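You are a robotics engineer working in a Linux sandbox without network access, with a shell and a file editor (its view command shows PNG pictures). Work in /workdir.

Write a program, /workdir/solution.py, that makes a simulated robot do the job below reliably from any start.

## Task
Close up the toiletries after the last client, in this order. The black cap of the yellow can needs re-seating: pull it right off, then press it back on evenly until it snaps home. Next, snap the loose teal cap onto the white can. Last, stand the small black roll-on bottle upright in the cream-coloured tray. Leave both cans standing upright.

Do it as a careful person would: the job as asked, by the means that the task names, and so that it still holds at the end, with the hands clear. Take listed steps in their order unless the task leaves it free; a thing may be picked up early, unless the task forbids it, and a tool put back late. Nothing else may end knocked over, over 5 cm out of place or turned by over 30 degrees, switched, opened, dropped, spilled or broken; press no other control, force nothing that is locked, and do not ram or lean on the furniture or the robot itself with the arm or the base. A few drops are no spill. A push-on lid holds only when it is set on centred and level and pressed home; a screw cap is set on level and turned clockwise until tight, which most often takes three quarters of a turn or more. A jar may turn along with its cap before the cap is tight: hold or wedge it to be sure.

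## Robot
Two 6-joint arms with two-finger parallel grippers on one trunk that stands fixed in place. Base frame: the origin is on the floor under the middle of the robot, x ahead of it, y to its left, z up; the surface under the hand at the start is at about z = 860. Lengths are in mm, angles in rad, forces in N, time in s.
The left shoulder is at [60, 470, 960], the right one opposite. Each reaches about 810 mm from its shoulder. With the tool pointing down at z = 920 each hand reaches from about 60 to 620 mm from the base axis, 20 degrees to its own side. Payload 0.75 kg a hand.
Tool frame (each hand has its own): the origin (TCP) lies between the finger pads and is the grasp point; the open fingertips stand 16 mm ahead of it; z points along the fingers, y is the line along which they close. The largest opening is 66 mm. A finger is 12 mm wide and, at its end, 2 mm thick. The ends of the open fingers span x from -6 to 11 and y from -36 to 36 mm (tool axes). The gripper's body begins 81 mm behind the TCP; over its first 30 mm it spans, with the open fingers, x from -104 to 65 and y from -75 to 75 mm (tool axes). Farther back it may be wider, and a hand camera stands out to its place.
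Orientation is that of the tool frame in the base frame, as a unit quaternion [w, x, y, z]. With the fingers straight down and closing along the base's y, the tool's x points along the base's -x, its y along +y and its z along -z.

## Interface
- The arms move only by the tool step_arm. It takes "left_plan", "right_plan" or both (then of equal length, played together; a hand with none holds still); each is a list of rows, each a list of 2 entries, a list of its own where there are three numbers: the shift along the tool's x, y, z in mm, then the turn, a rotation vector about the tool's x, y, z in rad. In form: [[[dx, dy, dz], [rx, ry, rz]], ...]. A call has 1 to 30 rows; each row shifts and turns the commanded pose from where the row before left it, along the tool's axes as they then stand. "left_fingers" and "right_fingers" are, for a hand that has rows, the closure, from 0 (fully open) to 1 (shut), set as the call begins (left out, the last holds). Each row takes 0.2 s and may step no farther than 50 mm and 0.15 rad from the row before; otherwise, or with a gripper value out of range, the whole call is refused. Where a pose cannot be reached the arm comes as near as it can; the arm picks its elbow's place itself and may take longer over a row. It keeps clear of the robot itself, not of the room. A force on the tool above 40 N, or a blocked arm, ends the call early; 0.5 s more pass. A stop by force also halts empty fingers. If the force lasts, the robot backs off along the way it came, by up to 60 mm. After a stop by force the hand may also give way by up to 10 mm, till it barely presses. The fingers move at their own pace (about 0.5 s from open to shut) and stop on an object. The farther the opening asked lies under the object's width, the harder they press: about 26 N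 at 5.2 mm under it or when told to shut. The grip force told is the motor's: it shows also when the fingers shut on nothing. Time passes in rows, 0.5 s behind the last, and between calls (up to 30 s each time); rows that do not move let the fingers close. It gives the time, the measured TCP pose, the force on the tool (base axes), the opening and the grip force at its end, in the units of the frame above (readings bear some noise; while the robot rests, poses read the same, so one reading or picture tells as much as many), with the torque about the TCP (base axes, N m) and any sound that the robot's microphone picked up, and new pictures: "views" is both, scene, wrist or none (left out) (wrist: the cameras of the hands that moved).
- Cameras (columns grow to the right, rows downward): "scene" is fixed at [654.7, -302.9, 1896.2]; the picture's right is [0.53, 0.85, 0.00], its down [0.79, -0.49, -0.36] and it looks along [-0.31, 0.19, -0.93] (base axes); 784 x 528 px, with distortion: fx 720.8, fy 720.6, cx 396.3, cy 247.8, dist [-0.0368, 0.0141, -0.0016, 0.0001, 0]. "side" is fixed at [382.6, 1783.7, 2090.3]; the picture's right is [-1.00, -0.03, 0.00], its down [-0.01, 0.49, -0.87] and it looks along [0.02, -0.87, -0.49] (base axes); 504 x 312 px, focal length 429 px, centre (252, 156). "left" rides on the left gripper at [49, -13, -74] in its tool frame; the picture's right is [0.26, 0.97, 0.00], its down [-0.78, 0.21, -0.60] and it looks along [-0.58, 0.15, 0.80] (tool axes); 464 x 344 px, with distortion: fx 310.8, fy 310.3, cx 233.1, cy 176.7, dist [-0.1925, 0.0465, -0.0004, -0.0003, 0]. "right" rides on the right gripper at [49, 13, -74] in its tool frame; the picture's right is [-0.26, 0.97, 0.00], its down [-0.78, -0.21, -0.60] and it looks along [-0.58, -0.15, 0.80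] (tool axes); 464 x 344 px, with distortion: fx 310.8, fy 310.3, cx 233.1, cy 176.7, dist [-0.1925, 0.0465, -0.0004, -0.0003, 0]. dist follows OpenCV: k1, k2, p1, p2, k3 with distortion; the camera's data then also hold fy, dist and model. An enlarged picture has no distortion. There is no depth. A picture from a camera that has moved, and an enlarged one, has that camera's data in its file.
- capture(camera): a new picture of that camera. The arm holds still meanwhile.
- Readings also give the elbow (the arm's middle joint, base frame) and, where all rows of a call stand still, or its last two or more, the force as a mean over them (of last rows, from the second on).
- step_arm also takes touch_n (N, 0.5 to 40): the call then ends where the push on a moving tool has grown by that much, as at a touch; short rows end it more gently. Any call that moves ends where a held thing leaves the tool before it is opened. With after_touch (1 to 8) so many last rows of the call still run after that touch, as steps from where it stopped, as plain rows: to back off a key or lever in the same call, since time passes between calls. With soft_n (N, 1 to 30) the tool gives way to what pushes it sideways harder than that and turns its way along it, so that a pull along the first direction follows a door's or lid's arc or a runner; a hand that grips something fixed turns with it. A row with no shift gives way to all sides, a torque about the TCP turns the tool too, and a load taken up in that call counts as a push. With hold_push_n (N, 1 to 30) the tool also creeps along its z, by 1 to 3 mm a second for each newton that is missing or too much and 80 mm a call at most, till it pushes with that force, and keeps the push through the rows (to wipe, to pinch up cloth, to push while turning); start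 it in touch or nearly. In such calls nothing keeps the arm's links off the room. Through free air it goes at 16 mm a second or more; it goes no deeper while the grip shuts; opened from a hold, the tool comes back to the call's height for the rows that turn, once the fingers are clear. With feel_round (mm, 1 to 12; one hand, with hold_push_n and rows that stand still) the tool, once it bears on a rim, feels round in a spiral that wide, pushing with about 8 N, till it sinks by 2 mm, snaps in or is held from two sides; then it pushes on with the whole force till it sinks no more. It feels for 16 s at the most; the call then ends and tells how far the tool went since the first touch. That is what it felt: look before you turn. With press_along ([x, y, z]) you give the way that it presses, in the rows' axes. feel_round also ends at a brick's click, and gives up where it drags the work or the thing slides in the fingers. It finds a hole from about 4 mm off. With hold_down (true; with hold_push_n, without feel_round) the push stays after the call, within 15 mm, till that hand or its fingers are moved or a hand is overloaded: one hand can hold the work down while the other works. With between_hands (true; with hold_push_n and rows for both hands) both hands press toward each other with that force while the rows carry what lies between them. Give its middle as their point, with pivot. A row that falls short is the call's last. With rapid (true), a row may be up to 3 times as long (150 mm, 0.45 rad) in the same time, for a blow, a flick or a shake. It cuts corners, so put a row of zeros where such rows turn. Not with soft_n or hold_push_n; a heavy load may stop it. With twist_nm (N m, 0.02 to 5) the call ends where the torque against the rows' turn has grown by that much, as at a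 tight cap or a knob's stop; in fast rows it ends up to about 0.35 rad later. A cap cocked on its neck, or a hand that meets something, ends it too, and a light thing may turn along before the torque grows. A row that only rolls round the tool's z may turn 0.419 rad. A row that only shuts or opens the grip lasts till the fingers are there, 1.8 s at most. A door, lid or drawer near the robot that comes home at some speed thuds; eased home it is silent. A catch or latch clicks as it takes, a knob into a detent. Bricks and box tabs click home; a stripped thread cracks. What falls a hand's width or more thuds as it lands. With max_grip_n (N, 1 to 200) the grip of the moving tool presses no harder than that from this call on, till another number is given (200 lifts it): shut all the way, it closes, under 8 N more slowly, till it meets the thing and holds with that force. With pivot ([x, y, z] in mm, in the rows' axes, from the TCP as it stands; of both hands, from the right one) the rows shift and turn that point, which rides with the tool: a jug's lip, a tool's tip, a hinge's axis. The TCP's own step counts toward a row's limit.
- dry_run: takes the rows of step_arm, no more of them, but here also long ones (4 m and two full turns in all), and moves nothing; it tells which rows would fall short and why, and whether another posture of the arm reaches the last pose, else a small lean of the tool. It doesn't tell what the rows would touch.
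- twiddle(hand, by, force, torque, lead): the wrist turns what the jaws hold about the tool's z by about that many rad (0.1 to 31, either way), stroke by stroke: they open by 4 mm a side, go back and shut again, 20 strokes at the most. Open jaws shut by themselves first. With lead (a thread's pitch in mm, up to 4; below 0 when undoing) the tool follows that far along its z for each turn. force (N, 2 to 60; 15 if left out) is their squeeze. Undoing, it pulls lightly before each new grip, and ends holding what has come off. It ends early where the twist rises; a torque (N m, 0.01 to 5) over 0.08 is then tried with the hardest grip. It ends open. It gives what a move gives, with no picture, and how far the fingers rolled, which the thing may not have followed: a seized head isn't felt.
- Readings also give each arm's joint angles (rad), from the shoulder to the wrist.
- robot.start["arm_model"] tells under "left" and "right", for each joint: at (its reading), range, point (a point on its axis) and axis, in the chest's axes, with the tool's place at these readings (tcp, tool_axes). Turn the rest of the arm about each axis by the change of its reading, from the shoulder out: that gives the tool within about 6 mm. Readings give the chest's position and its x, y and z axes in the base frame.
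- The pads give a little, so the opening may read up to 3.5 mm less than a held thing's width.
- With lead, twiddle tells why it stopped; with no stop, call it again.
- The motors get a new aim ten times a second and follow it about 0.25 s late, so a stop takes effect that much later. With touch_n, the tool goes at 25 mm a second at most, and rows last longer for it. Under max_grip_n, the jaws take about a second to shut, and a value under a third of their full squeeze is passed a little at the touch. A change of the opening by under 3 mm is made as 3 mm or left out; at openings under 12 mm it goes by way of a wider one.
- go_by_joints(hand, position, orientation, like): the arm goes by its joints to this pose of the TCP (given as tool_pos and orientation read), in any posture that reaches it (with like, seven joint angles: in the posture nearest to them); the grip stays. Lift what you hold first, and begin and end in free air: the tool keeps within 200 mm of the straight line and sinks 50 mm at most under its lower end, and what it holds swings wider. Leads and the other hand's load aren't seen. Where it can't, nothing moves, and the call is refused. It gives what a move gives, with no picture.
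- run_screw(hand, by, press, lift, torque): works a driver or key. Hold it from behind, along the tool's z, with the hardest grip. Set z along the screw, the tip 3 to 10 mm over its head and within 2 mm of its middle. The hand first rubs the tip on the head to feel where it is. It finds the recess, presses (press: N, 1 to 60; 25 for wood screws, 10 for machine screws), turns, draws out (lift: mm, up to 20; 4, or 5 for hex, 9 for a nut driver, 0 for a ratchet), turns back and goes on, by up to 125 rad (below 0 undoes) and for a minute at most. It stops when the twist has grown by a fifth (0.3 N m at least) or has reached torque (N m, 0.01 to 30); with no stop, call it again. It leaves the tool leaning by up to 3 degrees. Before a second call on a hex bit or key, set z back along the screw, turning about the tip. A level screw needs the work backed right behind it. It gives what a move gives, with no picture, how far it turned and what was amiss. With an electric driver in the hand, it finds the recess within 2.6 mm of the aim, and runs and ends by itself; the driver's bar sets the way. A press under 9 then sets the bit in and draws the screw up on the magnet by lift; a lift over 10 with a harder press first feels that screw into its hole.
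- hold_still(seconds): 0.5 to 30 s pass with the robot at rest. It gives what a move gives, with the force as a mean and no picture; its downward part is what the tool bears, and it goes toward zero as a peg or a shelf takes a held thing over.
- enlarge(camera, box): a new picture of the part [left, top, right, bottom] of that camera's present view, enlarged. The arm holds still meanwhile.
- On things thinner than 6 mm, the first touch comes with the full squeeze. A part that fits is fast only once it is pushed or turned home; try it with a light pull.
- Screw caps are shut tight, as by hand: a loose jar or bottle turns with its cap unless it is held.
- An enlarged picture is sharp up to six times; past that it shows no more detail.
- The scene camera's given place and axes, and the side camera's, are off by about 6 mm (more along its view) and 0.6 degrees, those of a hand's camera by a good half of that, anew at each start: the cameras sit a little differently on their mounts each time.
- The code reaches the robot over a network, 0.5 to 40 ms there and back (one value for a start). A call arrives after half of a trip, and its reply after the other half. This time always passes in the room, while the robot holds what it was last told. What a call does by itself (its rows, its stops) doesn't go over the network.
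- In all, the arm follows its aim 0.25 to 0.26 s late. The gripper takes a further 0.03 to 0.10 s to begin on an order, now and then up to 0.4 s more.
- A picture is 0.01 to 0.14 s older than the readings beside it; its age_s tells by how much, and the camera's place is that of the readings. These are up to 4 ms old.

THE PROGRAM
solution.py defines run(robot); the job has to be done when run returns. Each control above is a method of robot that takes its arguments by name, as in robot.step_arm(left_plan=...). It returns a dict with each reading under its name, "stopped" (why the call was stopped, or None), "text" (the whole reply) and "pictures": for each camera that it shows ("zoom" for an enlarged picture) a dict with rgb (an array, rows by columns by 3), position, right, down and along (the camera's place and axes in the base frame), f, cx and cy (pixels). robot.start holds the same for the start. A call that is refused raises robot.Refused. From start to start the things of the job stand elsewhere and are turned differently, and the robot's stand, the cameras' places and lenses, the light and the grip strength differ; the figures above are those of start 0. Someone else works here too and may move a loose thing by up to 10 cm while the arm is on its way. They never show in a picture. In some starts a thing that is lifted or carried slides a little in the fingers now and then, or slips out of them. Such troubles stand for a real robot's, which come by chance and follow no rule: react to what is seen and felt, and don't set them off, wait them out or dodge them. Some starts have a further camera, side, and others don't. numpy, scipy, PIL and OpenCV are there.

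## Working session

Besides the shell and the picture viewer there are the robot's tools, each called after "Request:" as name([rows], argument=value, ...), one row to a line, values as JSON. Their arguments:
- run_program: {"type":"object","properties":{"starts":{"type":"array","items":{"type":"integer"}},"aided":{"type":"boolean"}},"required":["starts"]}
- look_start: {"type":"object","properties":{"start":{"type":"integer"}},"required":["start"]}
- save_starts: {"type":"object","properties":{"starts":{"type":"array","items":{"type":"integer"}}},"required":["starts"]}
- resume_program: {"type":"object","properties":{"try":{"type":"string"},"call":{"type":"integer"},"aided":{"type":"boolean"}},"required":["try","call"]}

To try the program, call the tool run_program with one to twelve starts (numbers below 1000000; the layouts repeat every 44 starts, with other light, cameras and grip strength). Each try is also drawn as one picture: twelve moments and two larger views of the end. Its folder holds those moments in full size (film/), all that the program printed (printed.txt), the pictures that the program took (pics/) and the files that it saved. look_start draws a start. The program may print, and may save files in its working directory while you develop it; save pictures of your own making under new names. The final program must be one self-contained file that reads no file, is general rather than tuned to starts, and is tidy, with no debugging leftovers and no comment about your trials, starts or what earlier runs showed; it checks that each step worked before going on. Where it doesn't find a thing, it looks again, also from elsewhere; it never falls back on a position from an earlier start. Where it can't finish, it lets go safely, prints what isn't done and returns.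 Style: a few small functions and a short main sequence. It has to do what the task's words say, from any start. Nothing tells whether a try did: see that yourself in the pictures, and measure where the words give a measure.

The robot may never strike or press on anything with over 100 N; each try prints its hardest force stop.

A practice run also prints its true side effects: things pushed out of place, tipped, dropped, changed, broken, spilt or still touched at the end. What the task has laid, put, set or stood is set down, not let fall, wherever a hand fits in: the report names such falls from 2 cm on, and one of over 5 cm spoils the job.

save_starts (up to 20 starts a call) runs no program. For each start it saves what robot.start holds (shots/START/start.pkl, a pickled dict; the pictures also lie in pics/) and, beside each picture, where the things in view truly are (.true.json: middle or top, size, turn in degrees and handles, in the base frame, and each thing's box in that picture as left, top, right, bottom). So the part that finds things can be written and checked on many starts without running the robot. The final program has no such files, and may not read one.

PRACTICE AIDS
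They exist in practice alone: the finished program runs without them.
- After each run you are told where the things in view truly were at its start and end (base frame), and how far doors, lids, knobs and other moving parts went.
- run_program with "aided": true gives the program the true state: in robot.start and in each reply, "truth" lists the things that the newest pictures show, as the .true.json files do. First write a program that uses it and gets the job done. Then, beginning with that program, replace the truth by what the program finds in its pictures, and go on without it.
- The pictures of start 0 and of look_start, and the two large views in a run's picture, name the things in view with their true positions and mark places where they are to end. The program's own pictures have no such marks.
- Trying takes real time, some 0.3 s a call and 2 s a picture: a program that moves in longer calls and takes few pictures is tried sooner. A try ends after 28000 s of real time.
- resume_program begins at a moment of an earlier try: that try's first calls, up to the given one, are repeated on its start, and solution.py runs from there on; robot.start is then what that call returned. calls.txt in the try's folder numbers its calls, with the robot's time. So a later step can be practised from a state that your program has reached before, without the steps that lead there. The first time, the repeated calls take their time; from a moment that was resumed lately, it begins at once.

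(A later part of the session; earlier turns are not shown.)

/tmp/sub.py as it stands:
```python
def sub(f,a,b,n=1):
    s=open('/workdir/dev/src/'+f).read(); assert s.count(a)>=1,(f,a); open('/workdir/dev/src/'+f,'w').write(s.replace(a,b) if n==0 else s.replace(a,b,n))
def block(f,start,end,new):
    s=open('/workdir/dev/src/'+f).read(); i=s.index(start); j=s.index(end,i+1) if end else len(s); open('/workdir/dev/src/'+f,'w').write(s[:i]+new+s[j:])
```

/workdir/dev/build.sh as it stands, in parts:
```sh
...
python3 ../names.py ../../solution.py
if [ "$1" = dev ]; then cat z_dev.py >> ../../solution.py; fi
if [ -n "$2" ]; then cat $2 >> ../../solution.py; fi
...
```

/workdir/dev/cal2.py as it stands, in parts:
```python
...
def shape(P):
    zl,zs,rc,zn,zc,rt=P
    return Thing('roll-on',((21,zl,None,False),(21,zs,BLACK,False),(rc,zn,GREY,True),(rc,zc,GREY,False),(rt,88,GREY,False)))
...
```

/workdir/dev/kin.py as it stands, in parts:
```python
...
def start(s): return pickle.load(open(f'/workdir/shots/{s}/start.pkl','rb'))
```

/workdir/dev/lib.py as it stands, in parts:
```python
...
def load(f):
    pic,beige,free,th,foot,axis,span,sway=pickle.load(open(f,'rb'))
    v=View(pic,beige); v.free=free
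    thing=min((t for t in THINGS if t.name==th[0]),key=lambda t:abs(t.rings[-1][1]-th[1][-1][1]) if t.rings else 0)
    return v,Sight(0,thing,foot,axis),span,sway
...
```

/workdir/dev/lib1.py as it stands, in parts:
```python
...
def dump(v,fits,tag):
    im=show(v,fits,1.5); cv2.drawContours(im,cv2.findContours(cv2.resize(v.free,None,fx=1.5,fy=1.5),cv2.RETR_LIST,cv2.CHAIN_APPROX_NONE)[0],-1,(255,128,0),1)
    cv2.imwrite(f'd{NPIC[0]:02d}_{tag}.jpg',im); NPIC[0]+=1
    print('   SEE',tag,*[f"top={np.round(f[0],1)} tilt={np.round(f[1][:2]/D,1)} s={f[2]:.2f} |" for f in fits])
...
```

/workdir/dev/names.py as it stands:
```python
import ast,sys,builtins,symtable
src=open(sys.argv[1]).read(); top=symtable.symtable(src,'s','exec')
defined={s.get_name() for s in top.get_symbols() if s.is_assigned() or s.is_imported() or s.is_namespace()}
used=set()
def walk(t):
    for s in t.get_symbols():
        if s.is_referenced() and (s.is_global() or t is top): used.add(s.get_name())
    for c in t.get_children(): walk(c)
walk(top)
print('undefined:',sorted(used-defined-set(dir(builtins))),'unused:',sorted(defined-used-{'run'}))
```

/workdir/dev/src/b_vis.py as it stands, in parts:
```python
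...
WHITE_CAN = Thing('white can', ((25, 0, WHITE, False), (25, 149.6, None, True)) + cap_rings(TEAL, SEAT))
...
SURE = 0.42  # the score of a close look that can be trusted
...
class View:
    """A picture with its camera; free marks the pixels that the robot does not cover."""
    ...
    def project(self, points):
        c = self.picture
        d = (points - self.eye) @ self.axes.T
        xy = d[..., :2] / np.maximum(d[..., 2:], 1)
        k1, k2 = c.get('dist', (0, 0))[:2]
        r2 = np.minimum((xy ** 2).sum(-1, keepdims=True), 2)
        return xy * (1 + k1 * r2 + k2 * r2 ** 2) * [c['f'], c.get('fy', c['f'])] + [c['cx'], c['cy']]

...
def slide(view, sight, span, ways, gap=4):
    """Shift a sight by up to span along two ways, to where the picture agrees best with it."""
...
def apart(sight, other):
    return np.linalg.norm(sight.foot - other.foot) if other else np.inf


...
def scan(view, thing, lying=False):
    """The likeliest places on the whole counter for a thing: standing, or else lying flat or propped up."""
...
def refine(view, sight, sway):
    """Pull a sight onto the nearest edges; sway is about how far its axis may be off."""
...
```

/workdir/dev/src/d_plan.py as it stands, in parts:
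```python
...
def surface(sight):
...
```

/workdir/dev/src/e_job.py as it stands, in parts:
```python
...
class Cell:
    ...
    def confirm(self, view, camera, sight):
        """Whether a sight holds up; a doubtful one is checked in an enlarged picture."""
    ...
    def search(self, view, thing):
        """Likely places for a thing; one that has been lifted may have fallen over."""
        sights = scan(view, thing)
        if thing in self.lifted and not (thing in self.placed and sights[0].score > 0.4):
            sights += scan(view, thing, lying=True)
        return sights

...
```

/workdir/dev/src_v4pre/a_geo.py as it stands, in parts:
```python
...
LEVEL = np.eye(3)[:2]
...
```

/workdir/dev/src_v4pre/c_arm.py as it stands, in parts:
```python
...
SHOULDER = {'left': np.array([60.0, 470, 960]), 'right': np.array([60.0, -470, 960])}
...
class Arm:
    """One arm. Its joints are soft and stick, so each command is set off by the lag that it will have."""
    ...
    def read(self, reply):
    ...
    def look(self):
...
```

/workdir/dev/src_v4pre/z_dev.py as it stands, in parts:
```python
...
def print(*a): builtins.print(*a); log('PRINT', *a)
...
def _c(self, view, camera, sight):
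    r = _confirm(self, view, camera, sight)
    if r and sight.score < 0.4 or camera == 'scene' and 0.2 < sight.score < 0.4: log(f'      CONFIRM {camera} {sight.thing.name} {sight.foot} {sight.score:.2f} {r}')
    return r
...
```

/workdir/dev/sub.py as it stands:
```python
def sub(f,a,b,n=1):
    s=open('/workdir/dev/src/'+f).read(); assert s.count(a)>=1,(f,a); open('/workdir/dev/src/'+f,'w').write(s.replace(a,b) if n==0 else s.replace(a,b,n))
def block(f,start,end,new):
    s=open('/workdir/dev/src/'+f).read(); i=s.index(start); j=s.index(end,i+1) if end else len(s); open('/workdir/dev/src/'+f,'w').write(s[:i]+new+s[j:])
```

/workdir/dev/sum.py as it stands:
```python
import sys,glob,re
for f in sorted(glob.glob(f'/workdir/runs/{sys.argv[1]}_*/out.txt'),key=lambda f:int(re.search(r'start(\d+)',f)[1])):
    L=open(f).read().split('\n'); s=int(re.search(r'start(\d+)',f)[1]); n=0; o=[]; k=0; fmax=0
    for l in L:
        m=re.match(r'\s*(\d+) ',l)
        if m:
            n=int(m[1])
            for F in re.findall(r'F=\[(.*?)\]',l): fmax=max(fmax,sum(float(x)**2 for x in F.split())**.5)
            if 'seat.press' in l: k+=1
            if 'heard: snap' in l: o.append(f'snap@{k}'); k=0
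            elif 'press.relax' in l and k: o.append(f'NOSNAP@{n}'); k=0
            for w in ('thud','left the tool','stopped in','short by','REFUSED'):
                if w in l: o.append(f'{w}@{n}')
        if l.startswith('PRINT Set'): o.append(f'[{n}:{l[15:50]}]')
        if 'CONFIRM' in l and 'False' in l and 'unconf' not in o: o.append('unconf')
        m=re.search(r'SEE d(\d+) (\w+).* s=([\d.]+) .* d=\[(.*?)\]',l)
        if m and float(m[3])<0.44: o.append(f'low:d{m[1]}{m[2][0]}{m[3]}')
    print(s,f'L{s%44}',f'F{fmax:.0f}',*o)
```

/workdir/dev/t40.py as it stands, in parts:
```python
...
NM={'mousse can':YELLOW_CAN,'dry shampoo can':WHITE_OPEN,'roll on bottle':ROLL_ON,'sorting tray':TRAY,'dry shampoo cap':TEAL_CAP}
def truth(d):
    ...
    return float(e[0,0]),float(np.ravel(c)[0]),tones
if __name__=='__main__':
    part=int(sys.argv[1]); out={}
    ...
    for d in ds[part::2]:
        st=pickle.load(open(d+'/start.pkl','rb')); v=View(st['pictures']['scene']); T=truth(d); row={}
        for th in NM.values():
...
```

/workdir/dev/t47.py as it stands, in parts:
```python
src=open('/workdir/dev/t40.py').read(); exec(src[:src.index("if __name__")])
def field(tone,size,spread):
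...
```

```bash
cd /workdir && python3 - <<'E'
exec(open('dev/sub.py').read())
block('e_job.py','    def confirm(','    def search(','''    def confirm(self, view, camera, sight):
        """Whether a sight holds up. A doubtful one has its outline checked, enlarged if the camera is a fixed one."""
        if sight.score > 0.45:
            return True
        if sight.score < 0.2 or any(sight.thing is old.thing and apart(sight, old) < 20 for old in self.missed):
            return False
        if camera:
            size = np.array(view.free.shape[::-1]) // 3
            corner = np.clip(view.project(surface(sight)).mean(0) - size / 2, 0, 2 * size).astype(int)
            zoom = self.robot.enlarge(camera=camera, box=np.r_[corner, corner + size].tolist())['pictures']['zoom']
            view = View(zoom, view.beige)
        return refine(view, slide(view, sight, 10, LEVEL, 2), 0.05).score > SURE

''')
E
cat > dev/t49.py <<'E'
src=open('/workdir/dev/t40.py').read(); exec(src[:src.index("if __name__")])
from PIL import Image
def pic(f):
    j=json.load(open(f[:-4]+'.json')); j['rgb']=np.array(Image.open(f).convert('RGB')); return j
part=int(sys.argv[1]); out=[]
class R: pass
for d in sorted(glob.glob('/workdir/shots/10*'))[part:70:2]:
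    st=pickle.load(open(d+'/start.pkl','rb')); T=truth(d); r=R(); r.start=st; r.capture=lambda camera:st
    for h in SHOULDER:
        v=Arm(r,h).look()
        for th in (*NM.values(),WHITE_CAN):
            try: S=scan(v,th)
            except Exception as e: print(d,h,th.name,e); continue
            for s in S:
                if s.score>0.2: out.append((d[-4:],h,th.name+'*'*(th is WHITE_CAN),apart(s,T.get(th.name)) if th is not WHITE_CAN else 999,s.score,refine(v,slide(v,s,10,LEVEL,2),0.05).score))
pickle.dump(out,open(f'/tmp/t49_{part}.pkl','wb'))
E
export OMP_NUM_THREADS=1; time (python3 dev/t49.py 0 & python3 dev/t49.py 1; wait); python3 - <<'E'
import pickle,numpy as np
np.set_printoptions(precision=2,suppress=True,linewidth=200)
O=pickle.load(open('/tmp/t49_0.pkl','rb'))+pickle.load(open('/tmp/t49_1.pkl','rb'))
for n in sorted({o[2] for o in O}):
    t=np.array([o[4:] for o in O if o[2]==n and o[3]<55]); f=np.array([o[4:] for o in O if o[2]==n and o[3]>=55])
    print(n)
    if len(t): print('  true',len(t),'slide',np.percentile(t[:,0],[5,25,50,90]),'refine',np.percentile(t[:,1],[5,25,50,90]),'pass old',(t[:,0]>0.3).mean().round(2),'new',((t[:,0]>0.45)|(t[:,1]>0.42)).mean().round(2))
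    if len(f): print('  false',len(f),'slide',np.percentile(f[:,0],[50,90,100]),'refine',np.percentile(f[:,1],[50,90,100]),'pass old',(f[:,0]>0.3).sum(),'new',[(o[0],o[1][0],round(o[3]),round(o[4],2),round(o[5],2)) for o in O if o[2]==n and o[3]>=55 and (o[4]>0.45 or o[5]>0.42)][:10])
E
```

```text
roll-on
  true 31 slide [0.25 0.43 0.52 0.59] refine [0.52 0.56 0.59 0.62] pass old 0.84 new 0.97
  false 55 slide [0.22 0.27 0.31] refine [0.37 0.43 0.52] pass old 1 new [('1005', 'l', 497, 0.28, 0.48), ('1019', 'r', 418, 0.27, 0.5), ('1023', 'l', 556, 0.22, 0.43), ('1025', 'l', 665, 0.2, 0.42), ('1049', 'l', 614, 0.31, 0.42), ('1063', 'r', 421, 0.27, 0.52), ('1063', 'r', 637, 0.21, 0.45), ('1036', 'r', 325, 0.21, 0.44), ('1048', 'r', 382, 0.23, 0.42)]
teal cap
  true 45 slide [0.23 0.55 0.65 0.7 ] refine [0.66 0.68 0.7  0.71] pass old 0.87 new 1.0
  false 50 slide [0.24 0.29 0.31] refine [0.26 0.29 0.32] pass old 3 new []
tray
  true 74 slide [0.27 0.33 0.42 0.58] refine [0.31 0.39 0.47 0.54] pass old 0.93 new 0.7
  false 267 slide [0.23 0.29 0.43] refine [0.29 0.37 0.5 ] pass old 12 new [('1031', 'r', 310, 0.21, 0.5), ('1039', 'r', 67, 0.43, 0.43), ('1065', 'l', 520, 0.34, 0.43)]
white can
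  true 56 slide [0.23 0.31 0.41 0.51] refine [0.5  0.55 0.57 0.6 ] pass old 0.77 new 0.96
  false 143 slide [0.24 0.29 0.37] refine [0.34 0.41 0.65] pass old 13 new [('1005', 'l', 166, 0.32, 0.49), ('1017', 'r', 139, 0.2, 0.42), ('1033', 'r', 198, 0.25, 0.51), ('1037', 'r', 171, 0.37, 0.45), ('1049', 'l', 88, 0.27, 0.65), ('1055', 'r', 327, 0.29, 0.45), ('1063', 'r', 203, 0.29, 0.42), ('1065', 'r', 439, 0.26, 0.48), ('1036', 'r', 275, 0.35, 0.46), ('1036', 'r', 253, 0.29, 0.44)]
white can*
  false 3 slide [0.21 0.21 0.21] refine [0.7  0.71 0.72] pass old 0 new [('1033', 'r', 999, 0.21, 0.7), ('1063', 'r', 999, 0.21, 0.72)]
yellow can
  true 44 slide [0.21 0.23 0.38 0.65] refine [0.43 0.68 0.7  0.74] pass old 0.64 new 0.93
  false 5 slide [0.24 0.24 0.24] refine [0.48 0.5  0.5 ] pass old 0 new [('s/10', 'l', 111, 0.24, 0.49), ('1000', 'l', 218, 0.23, 0.5), ('1056', 'l', 178, 0.24, 0.48)]
real	2m17.395s
user	4m17.399s
sys	0m3.925s
```

```bash
cd /workdir && python3 - <<'E'
exec(open('dev/sub.py').read())
sub('e_job.py','''        if sight.score < 0.2 or any(sight.thing is old.thing and apart(sight, old) < 20 for old in self.missed):
''','''        refuted = any(sight.thing is old.thing and apart(sight, old) < 20 for old in self.missed)
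        if refuted or sight.score < (0.2 if camera else 0.3):
''')
sub('z_dev.py',"if r and sight.score < 0.4 or camera == 'scene' and 0.2 < sight.score < 0.4:","if r and sight.score < 0.45 or camera == 'scene' and 0.2 < sight.score < 0.45:")
E
dev/build.sh dev
```

```text
undefined: [] unused: []
1343 /workdir/solution.py
```

Request:
run_program(starts=[1025,155,156,157,158,159,160,161,162,163,164,165], aided=true)

```text
start 1025: the program ran to its end; ended at 245 s after 166 calls; force stops 0; side effects: none; picture: runs/040_start1025/film.png
truly, at the start (base frame, mm): mousse can middle [519.0, 43.0, 950.0], turned 108.0 degrees; dry shampoo can middle [512.0, 118.0, 950.0], turned 98.0 degrees; roll on bottle middle [316.0, -317.0, 904.0], turned -90.0 degrees; sorting tray top [532.0, -241.0, 864.0], turned 171.0 degrees; bath sponge middle [400.0, -450.0, 876.0]; mousse cap middle [519.0, 43.0, 1035.0], turned 108.0 degrees; dry shampoo cap middle [390.0, 230.0, 884.0], turned -90.0 degrees; sorting tray middle [532.0, -241.0, 882.0], turned 171.0 degrees; glass cloth middle [652.0, -482.0, 863.0], its own corners [[534.0, -376.0, 863.0], [544.0, -593.0, 863.0], [763.0, -584.0, 863.0], [754.0, -367.0, 863.0]], 100% lying open; rechargeable battery middle [630.0, 88.0, 885.0], turned -90.0 degrees; rechargeable battery middle [630.0, 24.0, 885.0], turned -90.0 degrees
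truly, at the end (base frame, mm): mousse can middle [522.0, 44.0, 950.0], turned 107.0 degrees; dry shampoo can middle [512.0, 118.0, 950.0], turned 98.0 degrees; roll on bottle middle [539.0, -244.0, 908.0], turned -95.0 degrees; sorting tray top [532.0, -241.0, 864.0], turned 171.0 degrees
truly, parts that move: battery charger switch turns from 0 (shut) to 20 (open) degrees: 0 at the start, 0 to 0 on the way, 0 at the end; wax warmer dial turns from 0 (shut) to 240 (open) degrees: 0 at the start, 0 to 0 on the way, 0 at the end; charger contact spring slides from 0 (shut) to 5 (open) mm: -0 at the start, -0 to -0 on the way, -0 at the end; lipstick drawer slides from 0 (shut) to 400 (open) mm: 0 at the start, 0 to 0 on the way, 0 at the end; water flosser switch turns from 0 (shut) to 20 (open) degrees: -0 at the start, -0 to -0 on the way, -0 at the end
All done

start 155: the program ran to its end; ended at 323 s after 188 calls; force stops 0; side effects: none; picture: runs/040_start155/film.png
truly, at the start (base frame, mm): mousse can middle [611.0, -146.0, 950.0], turned -171.0 degrees; dry shampoo can middle [476.0, 54.0, 950.0], turned 43.0 degrees; roll on bottle middle [392.0, -383.0, 904.0], turned -97.0 degrees; sorting tray top [435.0, -231.0, 864.0], turned -5.0 degrees; sorting tray middle [435.0, -231.0, 882.0], turned -5.0 degrees; mousse cap middle [611.0, -146.0, 1035.0], turned -171.0 degrees; dry shampoo cap middle [440.0, 180.0, 884.0], turned -90.0 degrees; bath sponge middle [450.0, -500.0, 876.0]; teal gel nail stand middle [630.0, 400.0, 873.0], turned -90.0 degrees
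truly, at the end (base frame, mm): mousse can middle [613.0, -143.0, 950.0], turned -171.0 degrees; dry shampoo can middle [475.0, 52.0, 950.0], turned 43.0 degrees; roll on bottle middle [442.0, -226.0, 908.0], turned -130.0 degrees; sorting tray top [435.0, -231.0, 864.0], turned -5.0 degrees; dry shampoo cap middle [475.0, 52.0, 1035.0], turned -75.0 degrees
truly, parts that move: wax warmer dial turns from 0 (shut) to 240 (open) degrees: 0 at the start, 0 to 0 on the way, 0 at the end; battery charger switch turns from 0 (shut) to 20 (open) degrees: 0 at the start, 0 to 0 on the way, 0 at the end; water flosser switch turns from 0 (shut) to 20 (open) degrees: -0 at the start, -0 to -0 on the way, -0 at the end; charger contact spring slides from 0 (shut) to 5 (open) mm: -0 at the start, -0 to -0 on the way, -0 at the end
All done

start 156: the program ran to its end; ended at 154 s after 118 calls; force stops 0; side effects: none; picture: runs/040_start156/film.png
truly, at the start (base frame, mm): mousse can middle [460.0, -141.0, 950.0], turned -13.0 degrees; dry shampoo can middle [573.0, 56.0, 950.0], turned 2.0 degrees; roll on bottle middle [316.0, -445.0, 904.0], turned 68.0 degrees; sorting tray top [464.0, -287.0, 864.0], turned -86.0 degrees; mousse cap middle [460.0, -141.0, 1035.0], turned -13.0 degrees; sorting tray middle [464.0, -287.0, 882.0], turned -86.0 degrees; dry shampoo cap middle [440.0, 180.0, 884.0], turned -90.0 degrees; bath sponge middle [450.0, -500.0, 876.0]; teal gel nail stand middle [630.0, 400.0, 873.0], turned -90.0 degrees
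truly, at the end (base frame, mm): mousse can middle [461.0, -142.0, 950.0], turned -12.0 degrees; dry shampoo can middle [573.0, 58.0, 950.0], turned 2.0 degrees; roll on bottle middle [466.0, -283.0, 908.0], turned 115.0 degrees; sorting tray top [464.0, -287.0, 864.0], turned -86.0 degrees; mousse cap middle [461.0, -142.0, 1035.0], turned -13.0 degrees
truly, parts that move: battery charger switch turns from 0 (shut) to 20 (open) degrees: 0 at the start, 0 to 0 on the way, 0 at the end; wax warmer dial turns from 0 (shut) to 240 (open) degrees: 0 at the start, 0 to 0 on the way, 0 at the end; water flosser switch turns from 0 (shut) to 20 (open) degrees: -0 at the start, -0 to -0 on the way, -0 at the end; charger contact spring slides from 0 (shut) to 5 (open) mm: -0 at the start, -0 to -0 on the way, -0 at the end; lipstick drawer slides from 0 (shut) to 400 (open) mm: 0 at the start, 0 to 0 on the way, 0 at the end
All done

start 157: the program ran to its end; ended at 155 s after 120 calls; force stops 0; side effects: none; picture: runs/040_start157/film.png
truly, at the start (base frame, mm): mousse can middle [466.0, -132.0, 950.0], turned -49.0 degrees; dry shampoo can middle [492.0, -7.0, 950.0], turned 104.0 degrees; roll on bottle middle [425.0, -398.0, 904.0], turned -121.0 degrees; sorting tray top [460.0, -270.0, 864.0], turned -90.0 degrees; mousse cap middle [466.0, -132.0, 1035.0], turned -49.0 degrees; sorting tray middle [460.0, -270.0, 882.0], turned -90.0 degrees; dry shampoo cap middle [440.0, 180.0, 884.0], turned -90.0 degrees; bath sponge middle [450.0, -500.0, 876.0]; teal gel nail stand middle [630.0, 400.0, 873.0], turned -90.0 degrees
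truly, at the end (base frame, mm): mousse can middle [466.0, -132.0, 950.0], turned -49.0 degrees; dry shampoo can middle [492.0, -6.0, 950.0], turned 105.0 degrees; roll on bottle middle [464.0, -273.0, 908.0], turned -156.0 degrees; sorting tray top [460.0, -270.0, 864.0], turned -90.0 degrees; mousse cap middle [466.0, -132.0, 1035.0], turned -49.0 degrees
truly, parts that move: battery charger switch turns from 0 (shut) to 20 (open) degrees: 0 at the start, 0 to 0 on the way, 0 at the end; charger contact spring slides from 0 (shut) to 5 (open) mm: -0 at the start, -0 to -0 on the way, -0 at the end; wax warmer dial turns from 0 (shut) to 240 (open) degrees: 0 at the start, 0 to 0 on the way, 0 at the end; water flosser switch turns from 0 (shut) to 20 (open) degrees: -0 at the start, -0 to -0 on the way, -0 at the end
All done

start 158: the program ran to its end; ended at 154 s after 123 calls; force stops 0; side effects: none; picture: runs/040_start158/film.png
truly, at the start (base frame, mm): mousse can middle [442.0, 18.0, 950.0], turned -133.0 degrees; dry shampoo can middle [493.0, 185.0, 950.0], turned 135.0 degrees; roll on bottle middle [276.0, -450.0, 904.0], turned 156.0 degrees; sorting tray top [465.0, -193.0, 864.0], turned 66.0 degrees; bath sponge middle [400.0, -450.0, 876.0]; mousse cap middle [442.0, 18.0, 1035.0], turned -133.0 degrees; dry shampoo cap middle [390.0, 230.0, 884.0], turned -90.0 degrees; sorting tray middle [465.0, -193.0, 882.0], turned 66.0 degrees; glass cloth middle [652.0, -482.0, 863.0], its own corners [[534.0, -376.0, 863.0], [544.0, -593.0, 863.0], [763.0, -584.0, 863.0], [754.0, -367.0, 863.0]], 100% lying open; rechargeable battery middle [630.0, 88.0, 885.0], turned -90.0 degrees
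truly, at the end (base frame, mm): mousse can middle [442.0, 19.0, 950.0], turned -133.0 degrees; dry shampoo can middle [490.0, 184.0, 950.0], turned 134.0 degrees; roll on bottle middle [468.0, -187.0, 908.0], turned -126.0 degrees; sorting tray top [465.0, -193.0, 864.0], turned 66.0 degrees; mousse cap middle [442.0, 19.0, 1035.0], turned -132.0 degrees; dry shampoo cap middle [490.0, 184.0, 1035.0], turned -67.0 degrees
truly, parts that move: wax warmer dial turns from 0 (shut) to 240 (open) degrees: 0 at the start, 0 to 0 on the way, 0 at the end; battery charger switch turns from 0 (shut) to 20 (open) degrees: 0 at the start, 0 to 0 on the way, 0 at the end; charger contact spring slides from 0 (shut) to 5 (open) mm: -0 at the start, -0 to -0 on the way, -0 at the end; water flosser switch turns from 0 (shut) to 20 (open) degrees: -0 at the start, -0 to -0 on the way, -0 at the end
All done

start 159: the program ran to its end; ended at 166 s after 123 calls; force stops 0; side effects: none; picture: runs/040_start159/film.png
truly, at the start (base frame, mm): mousse can middle [465.0, -92.0, 950.0], turned 23.0 degrees; dry shampoo can middle [535.0, 116.0, 950.0], turned 28.0 degrees; roll on bottle middle [323.0, -507.0, 904.0], turned -84.0 degrees; sorting tray top [418.0, -257.0, 864.0], turned 179.0 degrees; mousse cap middle [465.0, -92.0, 1035.0], turned 23.0 degrees; sorting tray middle [418.0, -257.0, 882.0], turned 179.0 degrees; dry shampoo cap middle [440.0, 180.0, 884.0], turned -90.0 degrees; bath sponge middle [450.0, -500.0, 876.0]
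truly, at the end (base frame, mm): mousse can middle [465.0, -91.0, 950.0], turned 23.0 degrees; dry shampoo can middle [534.0, 115.0, 950.0], turned 28.0 degrees; roll on bottle middle [420.0, -251.0, 908.0], turned -47.0 degrees; sorting tray top [418.0, -257.0, 864.0], turned 179.0 degrees; mousse cap middle [465.0, -91.0, 1035.0], turned 24.0 degrees
truly, parts that move: wax warmer dial turns from 0 (shut) to 240 (open) degrees: 0 at the start, 0 to 0 on the way, 0 at the end; battery charger switch turns from 0 (shut) to 20 (open) degrees: 0 at the start, 0 to 0 on the way, 0 at the end; lipstick drawer slides from 0 (shut) to 400 (open) mm: 0 at the start, 0 to 0 on the way, 0 at the end; water flosser switch turns from 0 (shut) to 20 (open) degrees: -0 at the start, -0 to -0 on the way, -0 at the end
All done

start 160: the program ran to its end; ended at 246 s after 160 calls; force stops 0; side effects: none; picture: runs/040_start160/film.png
truly, at the start (base frame, mm): mousse can middle [537.0, -92.0, 950.0], turned 163.0 degrees; dry shampoo can middle [451.0, -29.0, 950.0], turned 68.0 degrees; roll on bottle middle [301.0, -357.0, 904.0], turned -172.0 degrees; sorting tray top [508.0, -268.0, 864.0], turned 163.0 degrees; dry shampoo cap middle [390.0, 180.0, 884.0], turned -90.0 degrees; mousse cap middle [537.0, -92.0, 1035.0], turned 163.0 degrees; sorting tray middle [508.0, -268.0, 882.0], turned 163.0 degrees; bath sponge middle [400.0, -500.0, 876.0]; wax tin middle [620.0, 200.0, 895.0], turned -90.0 degrees; rechargeable battery middle [630.0, 38.0, 885.0], turned -90.0 degrees; rechargeable battery middle [630.0, -26.0, 885.0], turned -90.0 degrees
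truly, at the end (base frame, mm): mousse can middle [536.0, -93.0, 950.0], turned 162.0 degrees; dry shampoo can middle [449.0, -31.0, 950.0], turned 67.0 degrees; roll on bottle middle [511.0, -269.0, 908.0], turned -172.0 degrees; sorting tray top [508.0, -268.0, 864.0], turned 163.0 degrees; dry shampoo cap middle [449.0, -31.0, 1035.0], turned -79.0 degrees
truly, parts that move: wax warmer dial turns from 0 (shut) to 240 (open) degrees: 0 at the start, 0 to 0 on the way, 0 at the end; battery charger switch turns from 0 (shut) to 20 (open) degrees: 0 at the start, 0 to 0 on the way, 0 at the end; charger contact spring slides from 0 (shut) to 5 (open) mm: -0 at the start, -0 to -0 on the way, -0 at the end; lipstick drawer slides from 0 (shut) to 400 (open) mm: 0 at the start, 0 to 0 on the way, 0 at the end; water flosser switch turns from 0 (shut) to 20 (open) degrees: -0 at the start, -0 to -0 on the way, -0 at the end
All done

start 161: the program ran to its end; ended at 181 s after 128 calls; force stops 0; side effects: none; picture: runs/040_start161/film.png
truly, at the start (base frame, mm): mousse can middle [487.0, -112.0, 950.0], turned -22.0 degrees; dry shampoo can middle [576.0, 146.0, 950.0], turned -150.0 degrees; roll on bottle middle [326.0, -472.0, 904.0], turned 30.0 degrees; sorting tray top [443.0, -273.0, 864.0], turned -107.0 degrees; mousse cap middle [487.0, -112.0, 1035.0], turned -22.0 degrees; sorting tray middle [443.0, -273.0, 882.0], turned -107.0 degrees; dry shampoo cap middle [440.0, 180.0, 884.0], turned -90.0 degrees; bath sponge middle [450.0, -500.0, 876.0]; teal gel nail stand middle [630.0, 400.0, 873.0], turned -90.0 degrees
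truly, at the end (base frame, mm): mousse can middle [488.0, -113.0, 950.0], turned -22.0 degrees; dry shampoo can middle [576.0, 147.0, 950.0], turned -150.0 degrees; roll on bottle middle [447.0, -267.0, 908.0], turned 60.0 degrees; sorting tray top [443.0, -273.0, 864.0], turned -107.0 degrees
truly, parts that move: battery charger switch turns from 0 (shut) to 20 (open) degrees: 0 at the start, 0 to 0 on the way, 0 at the end; wax warmer dial turns from 0 (shut) to 240 (open) degrees: 0 at the start, 0 to 0 on the way, 0 at the end; lipstick drawer slides from 0 (shut) to 400 (open) mm: 0 at the start, 0 to 0 on the way, 0 at the end; water flosser switch turns from 0 (shut) to 20 (open) degrees: -0 at the start, -0 to -0 on the way, -0 at the end
Setback: the yellow can may have been moved
All done

start 162: the program ran to its end; ended at 159 s after 129 calls; force stops 0; side effects: none; picture: runs/040_start162/film.png
truly, at the start (base frame, mm): mousse can middle [516.0, -10.0, 950.0], turned -130.0 degrees; dry shampoo can middle [561.0, 94.0, 950.0], turned 147.0 degrees; roll on bottle middle [313.0, -437.0, 904.0], turned 134.0 degrees; sorting tray top [540.0, -275.0, 864.0], turned 30.0 degrees; mousse cap middle [516.0, -10.0, 1035.0], turned -130.0 degrees; dry shampoo cap middle [390.0, 180.0, 884.0], turned -90.0 degrees; sorting tray middle [540.0, -275.0, 882.0], turned 30.0 degrees; wax tin middle [620.0, 200.0, 895.0], turned -90.0 degrees; rechargeable battery middle [630.0, 38.0, 885.0], turned -90.0 degrees
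truly, at the end (base frame, mm): mousse can middle [517.0, -11.0, 950.0], turned -131.0 degrees; dry shampoo can middle [561.0, 93.0, 950.0], turned 148.0 degrees; roll on bottle middle [548.0, -276.0, 908.0], turned 178.0 degrees; sorting tray top [540.0, -275.0, 864.0], turned 30.0 degrees
truly, parts that move: battery charger switch turns from 0 (shut) to 20 (open) degrees: 0 at the start, 0 to 0 on the way, 0 at the end; wax warmer dial turns from 0 (shut) to 240 (open) degrees: 0 at the start, 0 to 0 on the way, 0 at the end; charger contact spring slides from 0 (shut) to 5 (open) mm: -0 at the start, -0 to -0 on the way, -0 at the end; water flosser switch turns from 0 (shut) to 20 (open) degrees: -0 at the start, -0 to -0 on the way, -0 at the end
All done

start 163: the program ran to its end; ended at 160 s after 123 calls; force stops 0; side effects: none; picture: runs/040_start163/film.png
truly, at the start (base frame, mm): mousse can middle [535.0, 19.0, 950.0], turned 79.0 degrees; dry shampoo can middle [537.0, 158.0, 950.0], turned 112.0 degrees; roll on bottle middle [477.0, -374.0, 904.0], turned 37.0 degrees; sorting tray top [450.0, -204.0, 864.0], turned -54.0 degrees; mousse cap middle [535.0, 19.0, 1035.0], turned 79.0 degrees; dry shampoo cap middle [440.0, 180.0, 884.0], turned -90.0 degrees; sorting tray middle [450.0, -204.0, 882.0], turned -54.0 degrees
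truly, at the end (base frame, mm): mousse can middle [536.0, 20.0, 950.0], turned 79.0 degrees; dry shampoo can middle [536.0, 158.0, 950.0], turned 113.0 degrees; roll on bottle middle [453.0, -206.0, 908.0], turned -24.0 degrees; sorting tray top [450.0, -204.0, 864.0], turned -54.0 degrees
truly, parts that move: battery charger switch turns from 0 (shut) to 20 (open) degrees: 0 at the start, 0 to 0 on the way, 0 at the end; wax warmer dial turns from 0 (shut) to 240 (open) degrees: 0 at the start, 0 to 0 on the way, 0 at the end; water flosser switch turns from 0 (shut) to 20 (open) degrees: -0 at the start, -0 to -0 on the way, -0 at the end
All done

start 164: the program ran to its end; ended at 246 s after 156 calls; force stops 0; side effects: none; picture: runs/040_start164/film.png
truly, at the start (base frame, mm): mousse can middle [564.0, -127.0, 950.0], turned 7.0 degrees; dry shampoo can middle [508.0, 71.0, 950.0], turned 177.0 degrees; roll on bottle middle [324.0, -423.0, 904.0], turned 127.0 degrees; sorting tray top [358.0, -183.0, 864.0], turned 2.0 degrees; bath sponge middle [450.0, -450.0, 876.0]; sorting tray middle [358.0, -183.0, 882.0], turned 2.0 degrees; dry shampoo cap middle [440.0, 230.0, 884.0], turned -90.0 degrees; mousse cap middle [564.0, -127.0, 1035.0], turned 7.0 degrees; teal gel nail stand middle [630.0, 450.0, 873.0], turned -90.0 degrees; glass cloth middle [702.0, -482.0, 863.0], its own corners [[584.0, -376.0, 863.0], [594.0, -593.0, 863.0], [813.0, -584.0, 863.0], [804.0, -367.0, 863.0]], 100% lying open
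truly, at the end (base frame, mm): mousse can middle [567.0, -125.0, 950.0], turned 7.0 degrees; dry shampoo can middle [507.0, 71.0, 950.0], turned 178.0 degrees; roll on bottle middle [368.0, -196.0, 908.0], turned 159.0 degrees; sorting tray top [358.0, -183.0, 864.0], turned 2.0 degrees; sorting tray middle [358.0, -183.0, 882.0], turned 2.0 degrees
truly, parts that move: water flosser switch turns from 0 (shut) to 20 (open) degrees: -0 at the start, -0 to -0 on the way, -0 at the end; battery charger switch turns from 0 (shut) to 20 (open) degrees: 0 at the start, 0 to 0 on the way, 0 at the end; wax warmer dial turns from 0 (shut) to 240 (open) degrees: 0 at the start, 0 to 0 on the way, 0 at the end; lipstick drawer slides from 0 (shut) to 400 (open) mm: 0 at the start, 0 to 0 on the way, 0 at the end
All done

start 165: the program ran to its end; ended at 227 s after 154 calls; force stops 0; side effects: none; picture: runs/040_start165/film.png
truly, at the start (base frame, mm): mousse can middle [469.0, 70.0, 950.0], turned 81.0 degrees; dry shampoo can middle [463.0, 147.0, 950.0], turned -60.0 degrees; roll on bottle middle [380.0, -515.0, 904.0], turned -76.0 degrees; sorting tray top [462.0, -148.0, 864.0], turned 31.0 degrees; bath sponge middle [450.0, -450.0, 876.0]; mousse cap middle [469.0, 70.0, 1035.0], turned 81.0 degrees; dry shampoo cap middle [440.0, 230.0, 884.0], turned -90.0 degrees; sorting tray middle [462.0, -148.0, 882.0], turned 31.0 degrees; glass cloth middle [702.0, -482.0, 863.0], its own corners [[584.0, -376.0, 863.0], [594.0, -593.0, 863.0], [813.0, -584.0, 863.0], [804.0, -367.0, 863.0]], 100% lying open
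truly, at the end (base frame, mm): mousse can middle [470.0, 70.0, 950.0], turned 80.0 degrees; dry shampoo can middle [464.0, 149.0, 950.0], turned -60.0 degrees; roll on bottle middle [465.0, -142.0, 908.0], turned -30.0 degrees; sorting tray top [462.0, -148.0, 864.0], turned 31.0 degrees; dry shampoo cap middle [464.0, 149.0, 1035.0], turned -99.0 degrees; mousse cap middle [470.0, 70.0, 1035.0], turned 80.0 degrees
truly, parts that move: battery charger switch turns from 0 (shut) to 20 (open) degrees: 0 at the start, 0 to 0 on the way, 0 at the end; wax warmer dial turns from 0 (shut) to 240 (open) degrees: 0 at the start, 0 to 0 on the way, 0 at the end; water flosser switch turns from 0 (shut) to 20 (open) degrees: -0 at the start, -0 to -0 on the way, -0 at the end
All done
```

```bash
cd /workdir && python3 dev/sum.py 040 | cut -c1-220; cp -r dev/src dev/src_v4; grep -h "SURVEY\|PLAN" runs/040_start155/out.txt | sed 's/  */ /g' | cut -c1-170 | head -20
```

```text
155 L23 F27 snap@2 snap@3
156 L24 F33 REFUSED@6 snap@2 snap@3
157 L25 F24 snap@3 snap@2
158 L26 F29 snap@4 snap@2
159 L27 F30 snap@4 snap@4
160 L28 F29 snap@3 snap@3
161 L29 F32 [6:the yellow can may have been moved] snap@4 snap@4 low:d31r0.35
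162 L30 F29 NOSNAP@38 snap@2 snap@3
163 L31 F36 low:d09y0.42 snap@4 snap@4
164 L32 F32 snap@4 snap@4
165 L33 F23 snap@2 snap@4
1025 L13 F29 unconf snap@4 snap@3 low:d32r0.34
 SURVEY tray [ 442. -227.] 0.73 | yellow can* [ 612. -145.] 0.63 | white can [478. 53.] 0.55 | roll-on [ 393. -380.] 0.51 | teal cap [445. 179.] 0.58 |
 PLAN plan_slide (28.3 (left h120/y-45/p12 h120/y-41/p12))
 SURVEY tray [ 442. -227.] 0.73 | yellow can* [ 612. -145.] 0.62 | white can [480. 113.] 0.58 | roll-on [ 393. -380.] 0.51 | teal cap [445. 179.] 0.57 |
 PLAN plan_slide (28.3 (right h120/y30/p12 h120/y42/p12))
 SURVEY tray [ 442. -227.] 0.72 | yellow can* [522. -55.] 0.57 | white can [480. 113.] 0.56 | roll-on [ 394. -378.] 0.52 | teal cap [445. 179.] 0.57 |
 PLAN plan_pull (27.2 (left h100/y-29/p12 h176/y62/p42))
 SURVEY tray [ 442. -227.] 0.72 | yellow can* [523. -55.] 0.59 | white can [480. 113.] 0.56 | roll-on [ 393. -380.] 0.52 | teal cap [445. 179.] 0.57 |
 PLAN plan_slide (28.3 (right h120/y42/p12 h120/y30/p12))
 SURVEY tray [ 442. -227.] 0.72 | yellow can* [ 614. -141.] 0.61 | white can [480. 113.] 0.58 | roll-on [ 393. -380.] 0.52 | teal cap [445. 179.] 0.57 |
 PLAN plan_transfer (27.2 (left h25/y-57/p42 h25/y-40/p42))
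 SURVEY tray [ 442. -227.] 0.72 | white can* [479. 113.] 0.65 | yellow can* [ 614. -141.] 0.61 | roll-on [ 393. -380.] 0.52 |
 PLAN plan_slide (30.0 (left h100/y-40/p12 h100/y-45/p12))
 SURVEY tray [ 442. -227.] 0.73 | white can* [477. 52.] 0.66 | yellow can* [ 614. -141.] 0.61 | roll-on [ 393. -380.] 0.51 |
 PLAN plan_transfer (25.3 (right h42/y65/p80 h42/y32/p80))
 PLAN plan_transfer (24.8 (right h42/y75/p90 h42/y2/p90))
 PLAN plan_transfer (25.3 (right h42/y65/p80 h42/y32/p80))
 SURVEY tray [ 442. -227.] 0.67 | white can* [477. 52.] 0.66 | yellow can* [ 614. -141.] 0.62 | roll-on [ 442. -225.] 0.49 |
```

View /workdir/runs/040_start160/film.png

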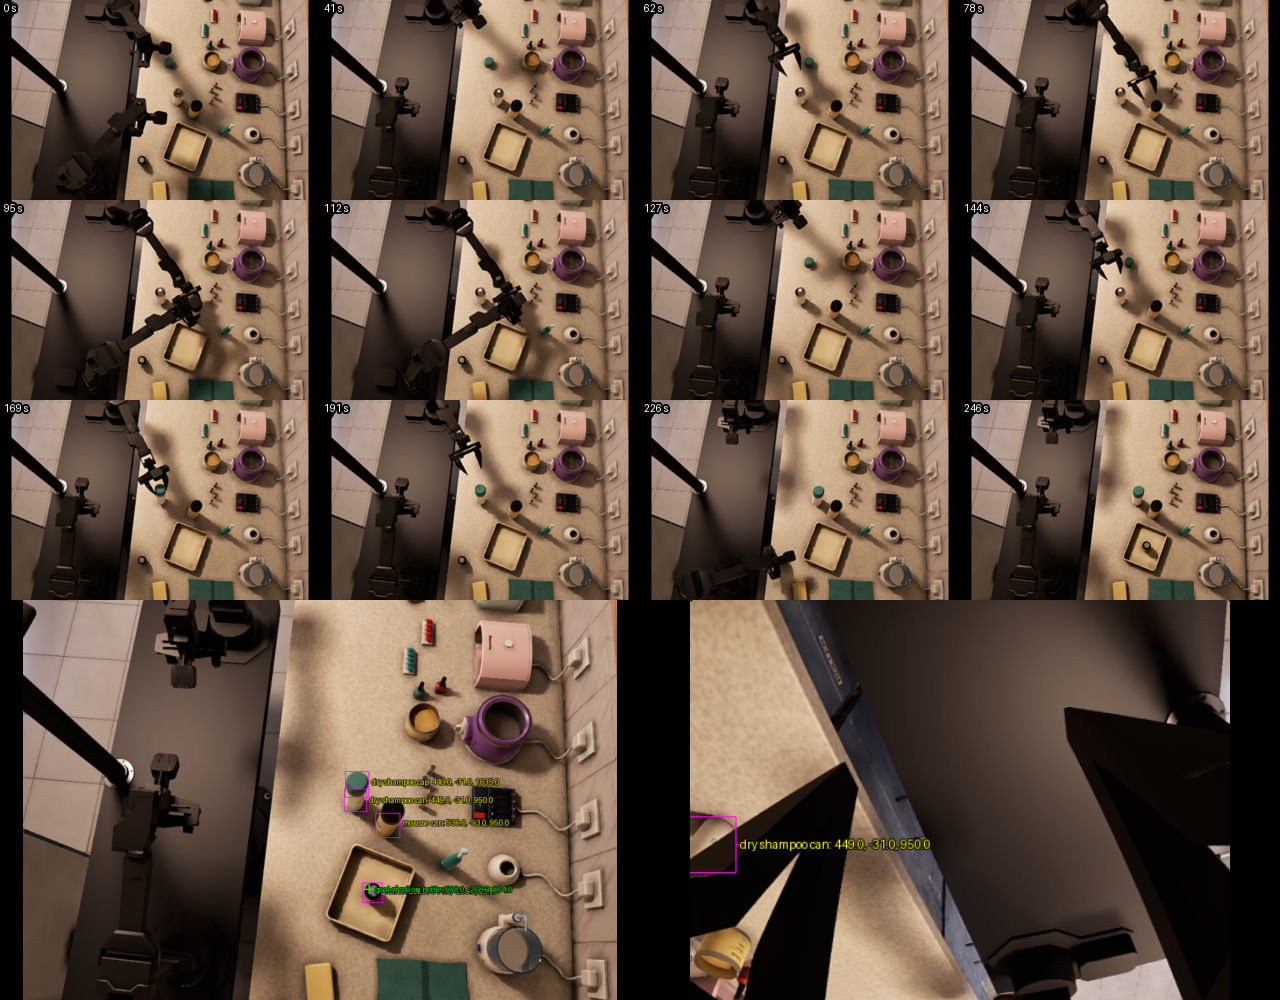

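```bash
cd /workdir; cat dev/build.sh; wc -l dev/src/*.py; ls runs | tail -20
```

```text
#!/bin/bash
cd /workdir/dev/src; cat a_geo.py b_vis.py c_arm.py d_plan.py e_job.py > ../../solution.py
python3 ../names.py ../../solution.py
if [ "$1" = dev ]; then cat z_dev.py >> ../../solution.py; fi
if [ -n "$2" ]; then cat $2 >> ../../solution.py; fi
cd /tmp; python3 -c "import runpy; runpy.run_path('/workdir/solution.py')" && wc -l /workdir/solution.py
   46 dev/src/a_geo.py
  260 dev/src/b_vis.py
  234 dev/src/c_arm.py
  244 dev/src/d_plan.py
  473 dev/src/e_job.py
    8 dev/src/x1.py
   17 dev/src/x2.py
   25 dev/src/x3.py
   21 dev/src/x4.py
    9 dev/src/x5.py
   24 dev/src/x6.py
   86 dev/src/z_dev.py
 1447 total
039_start1058
039_start1071
039_start1101
039_start1104
039_start145
039_start146
039_start152
039_start59
040_start1025
040_start155
040_start156
040_start157
040_start158
040_start159
040_start160
040_start161
040_start162
040_start163
040_start164
040_start165
```

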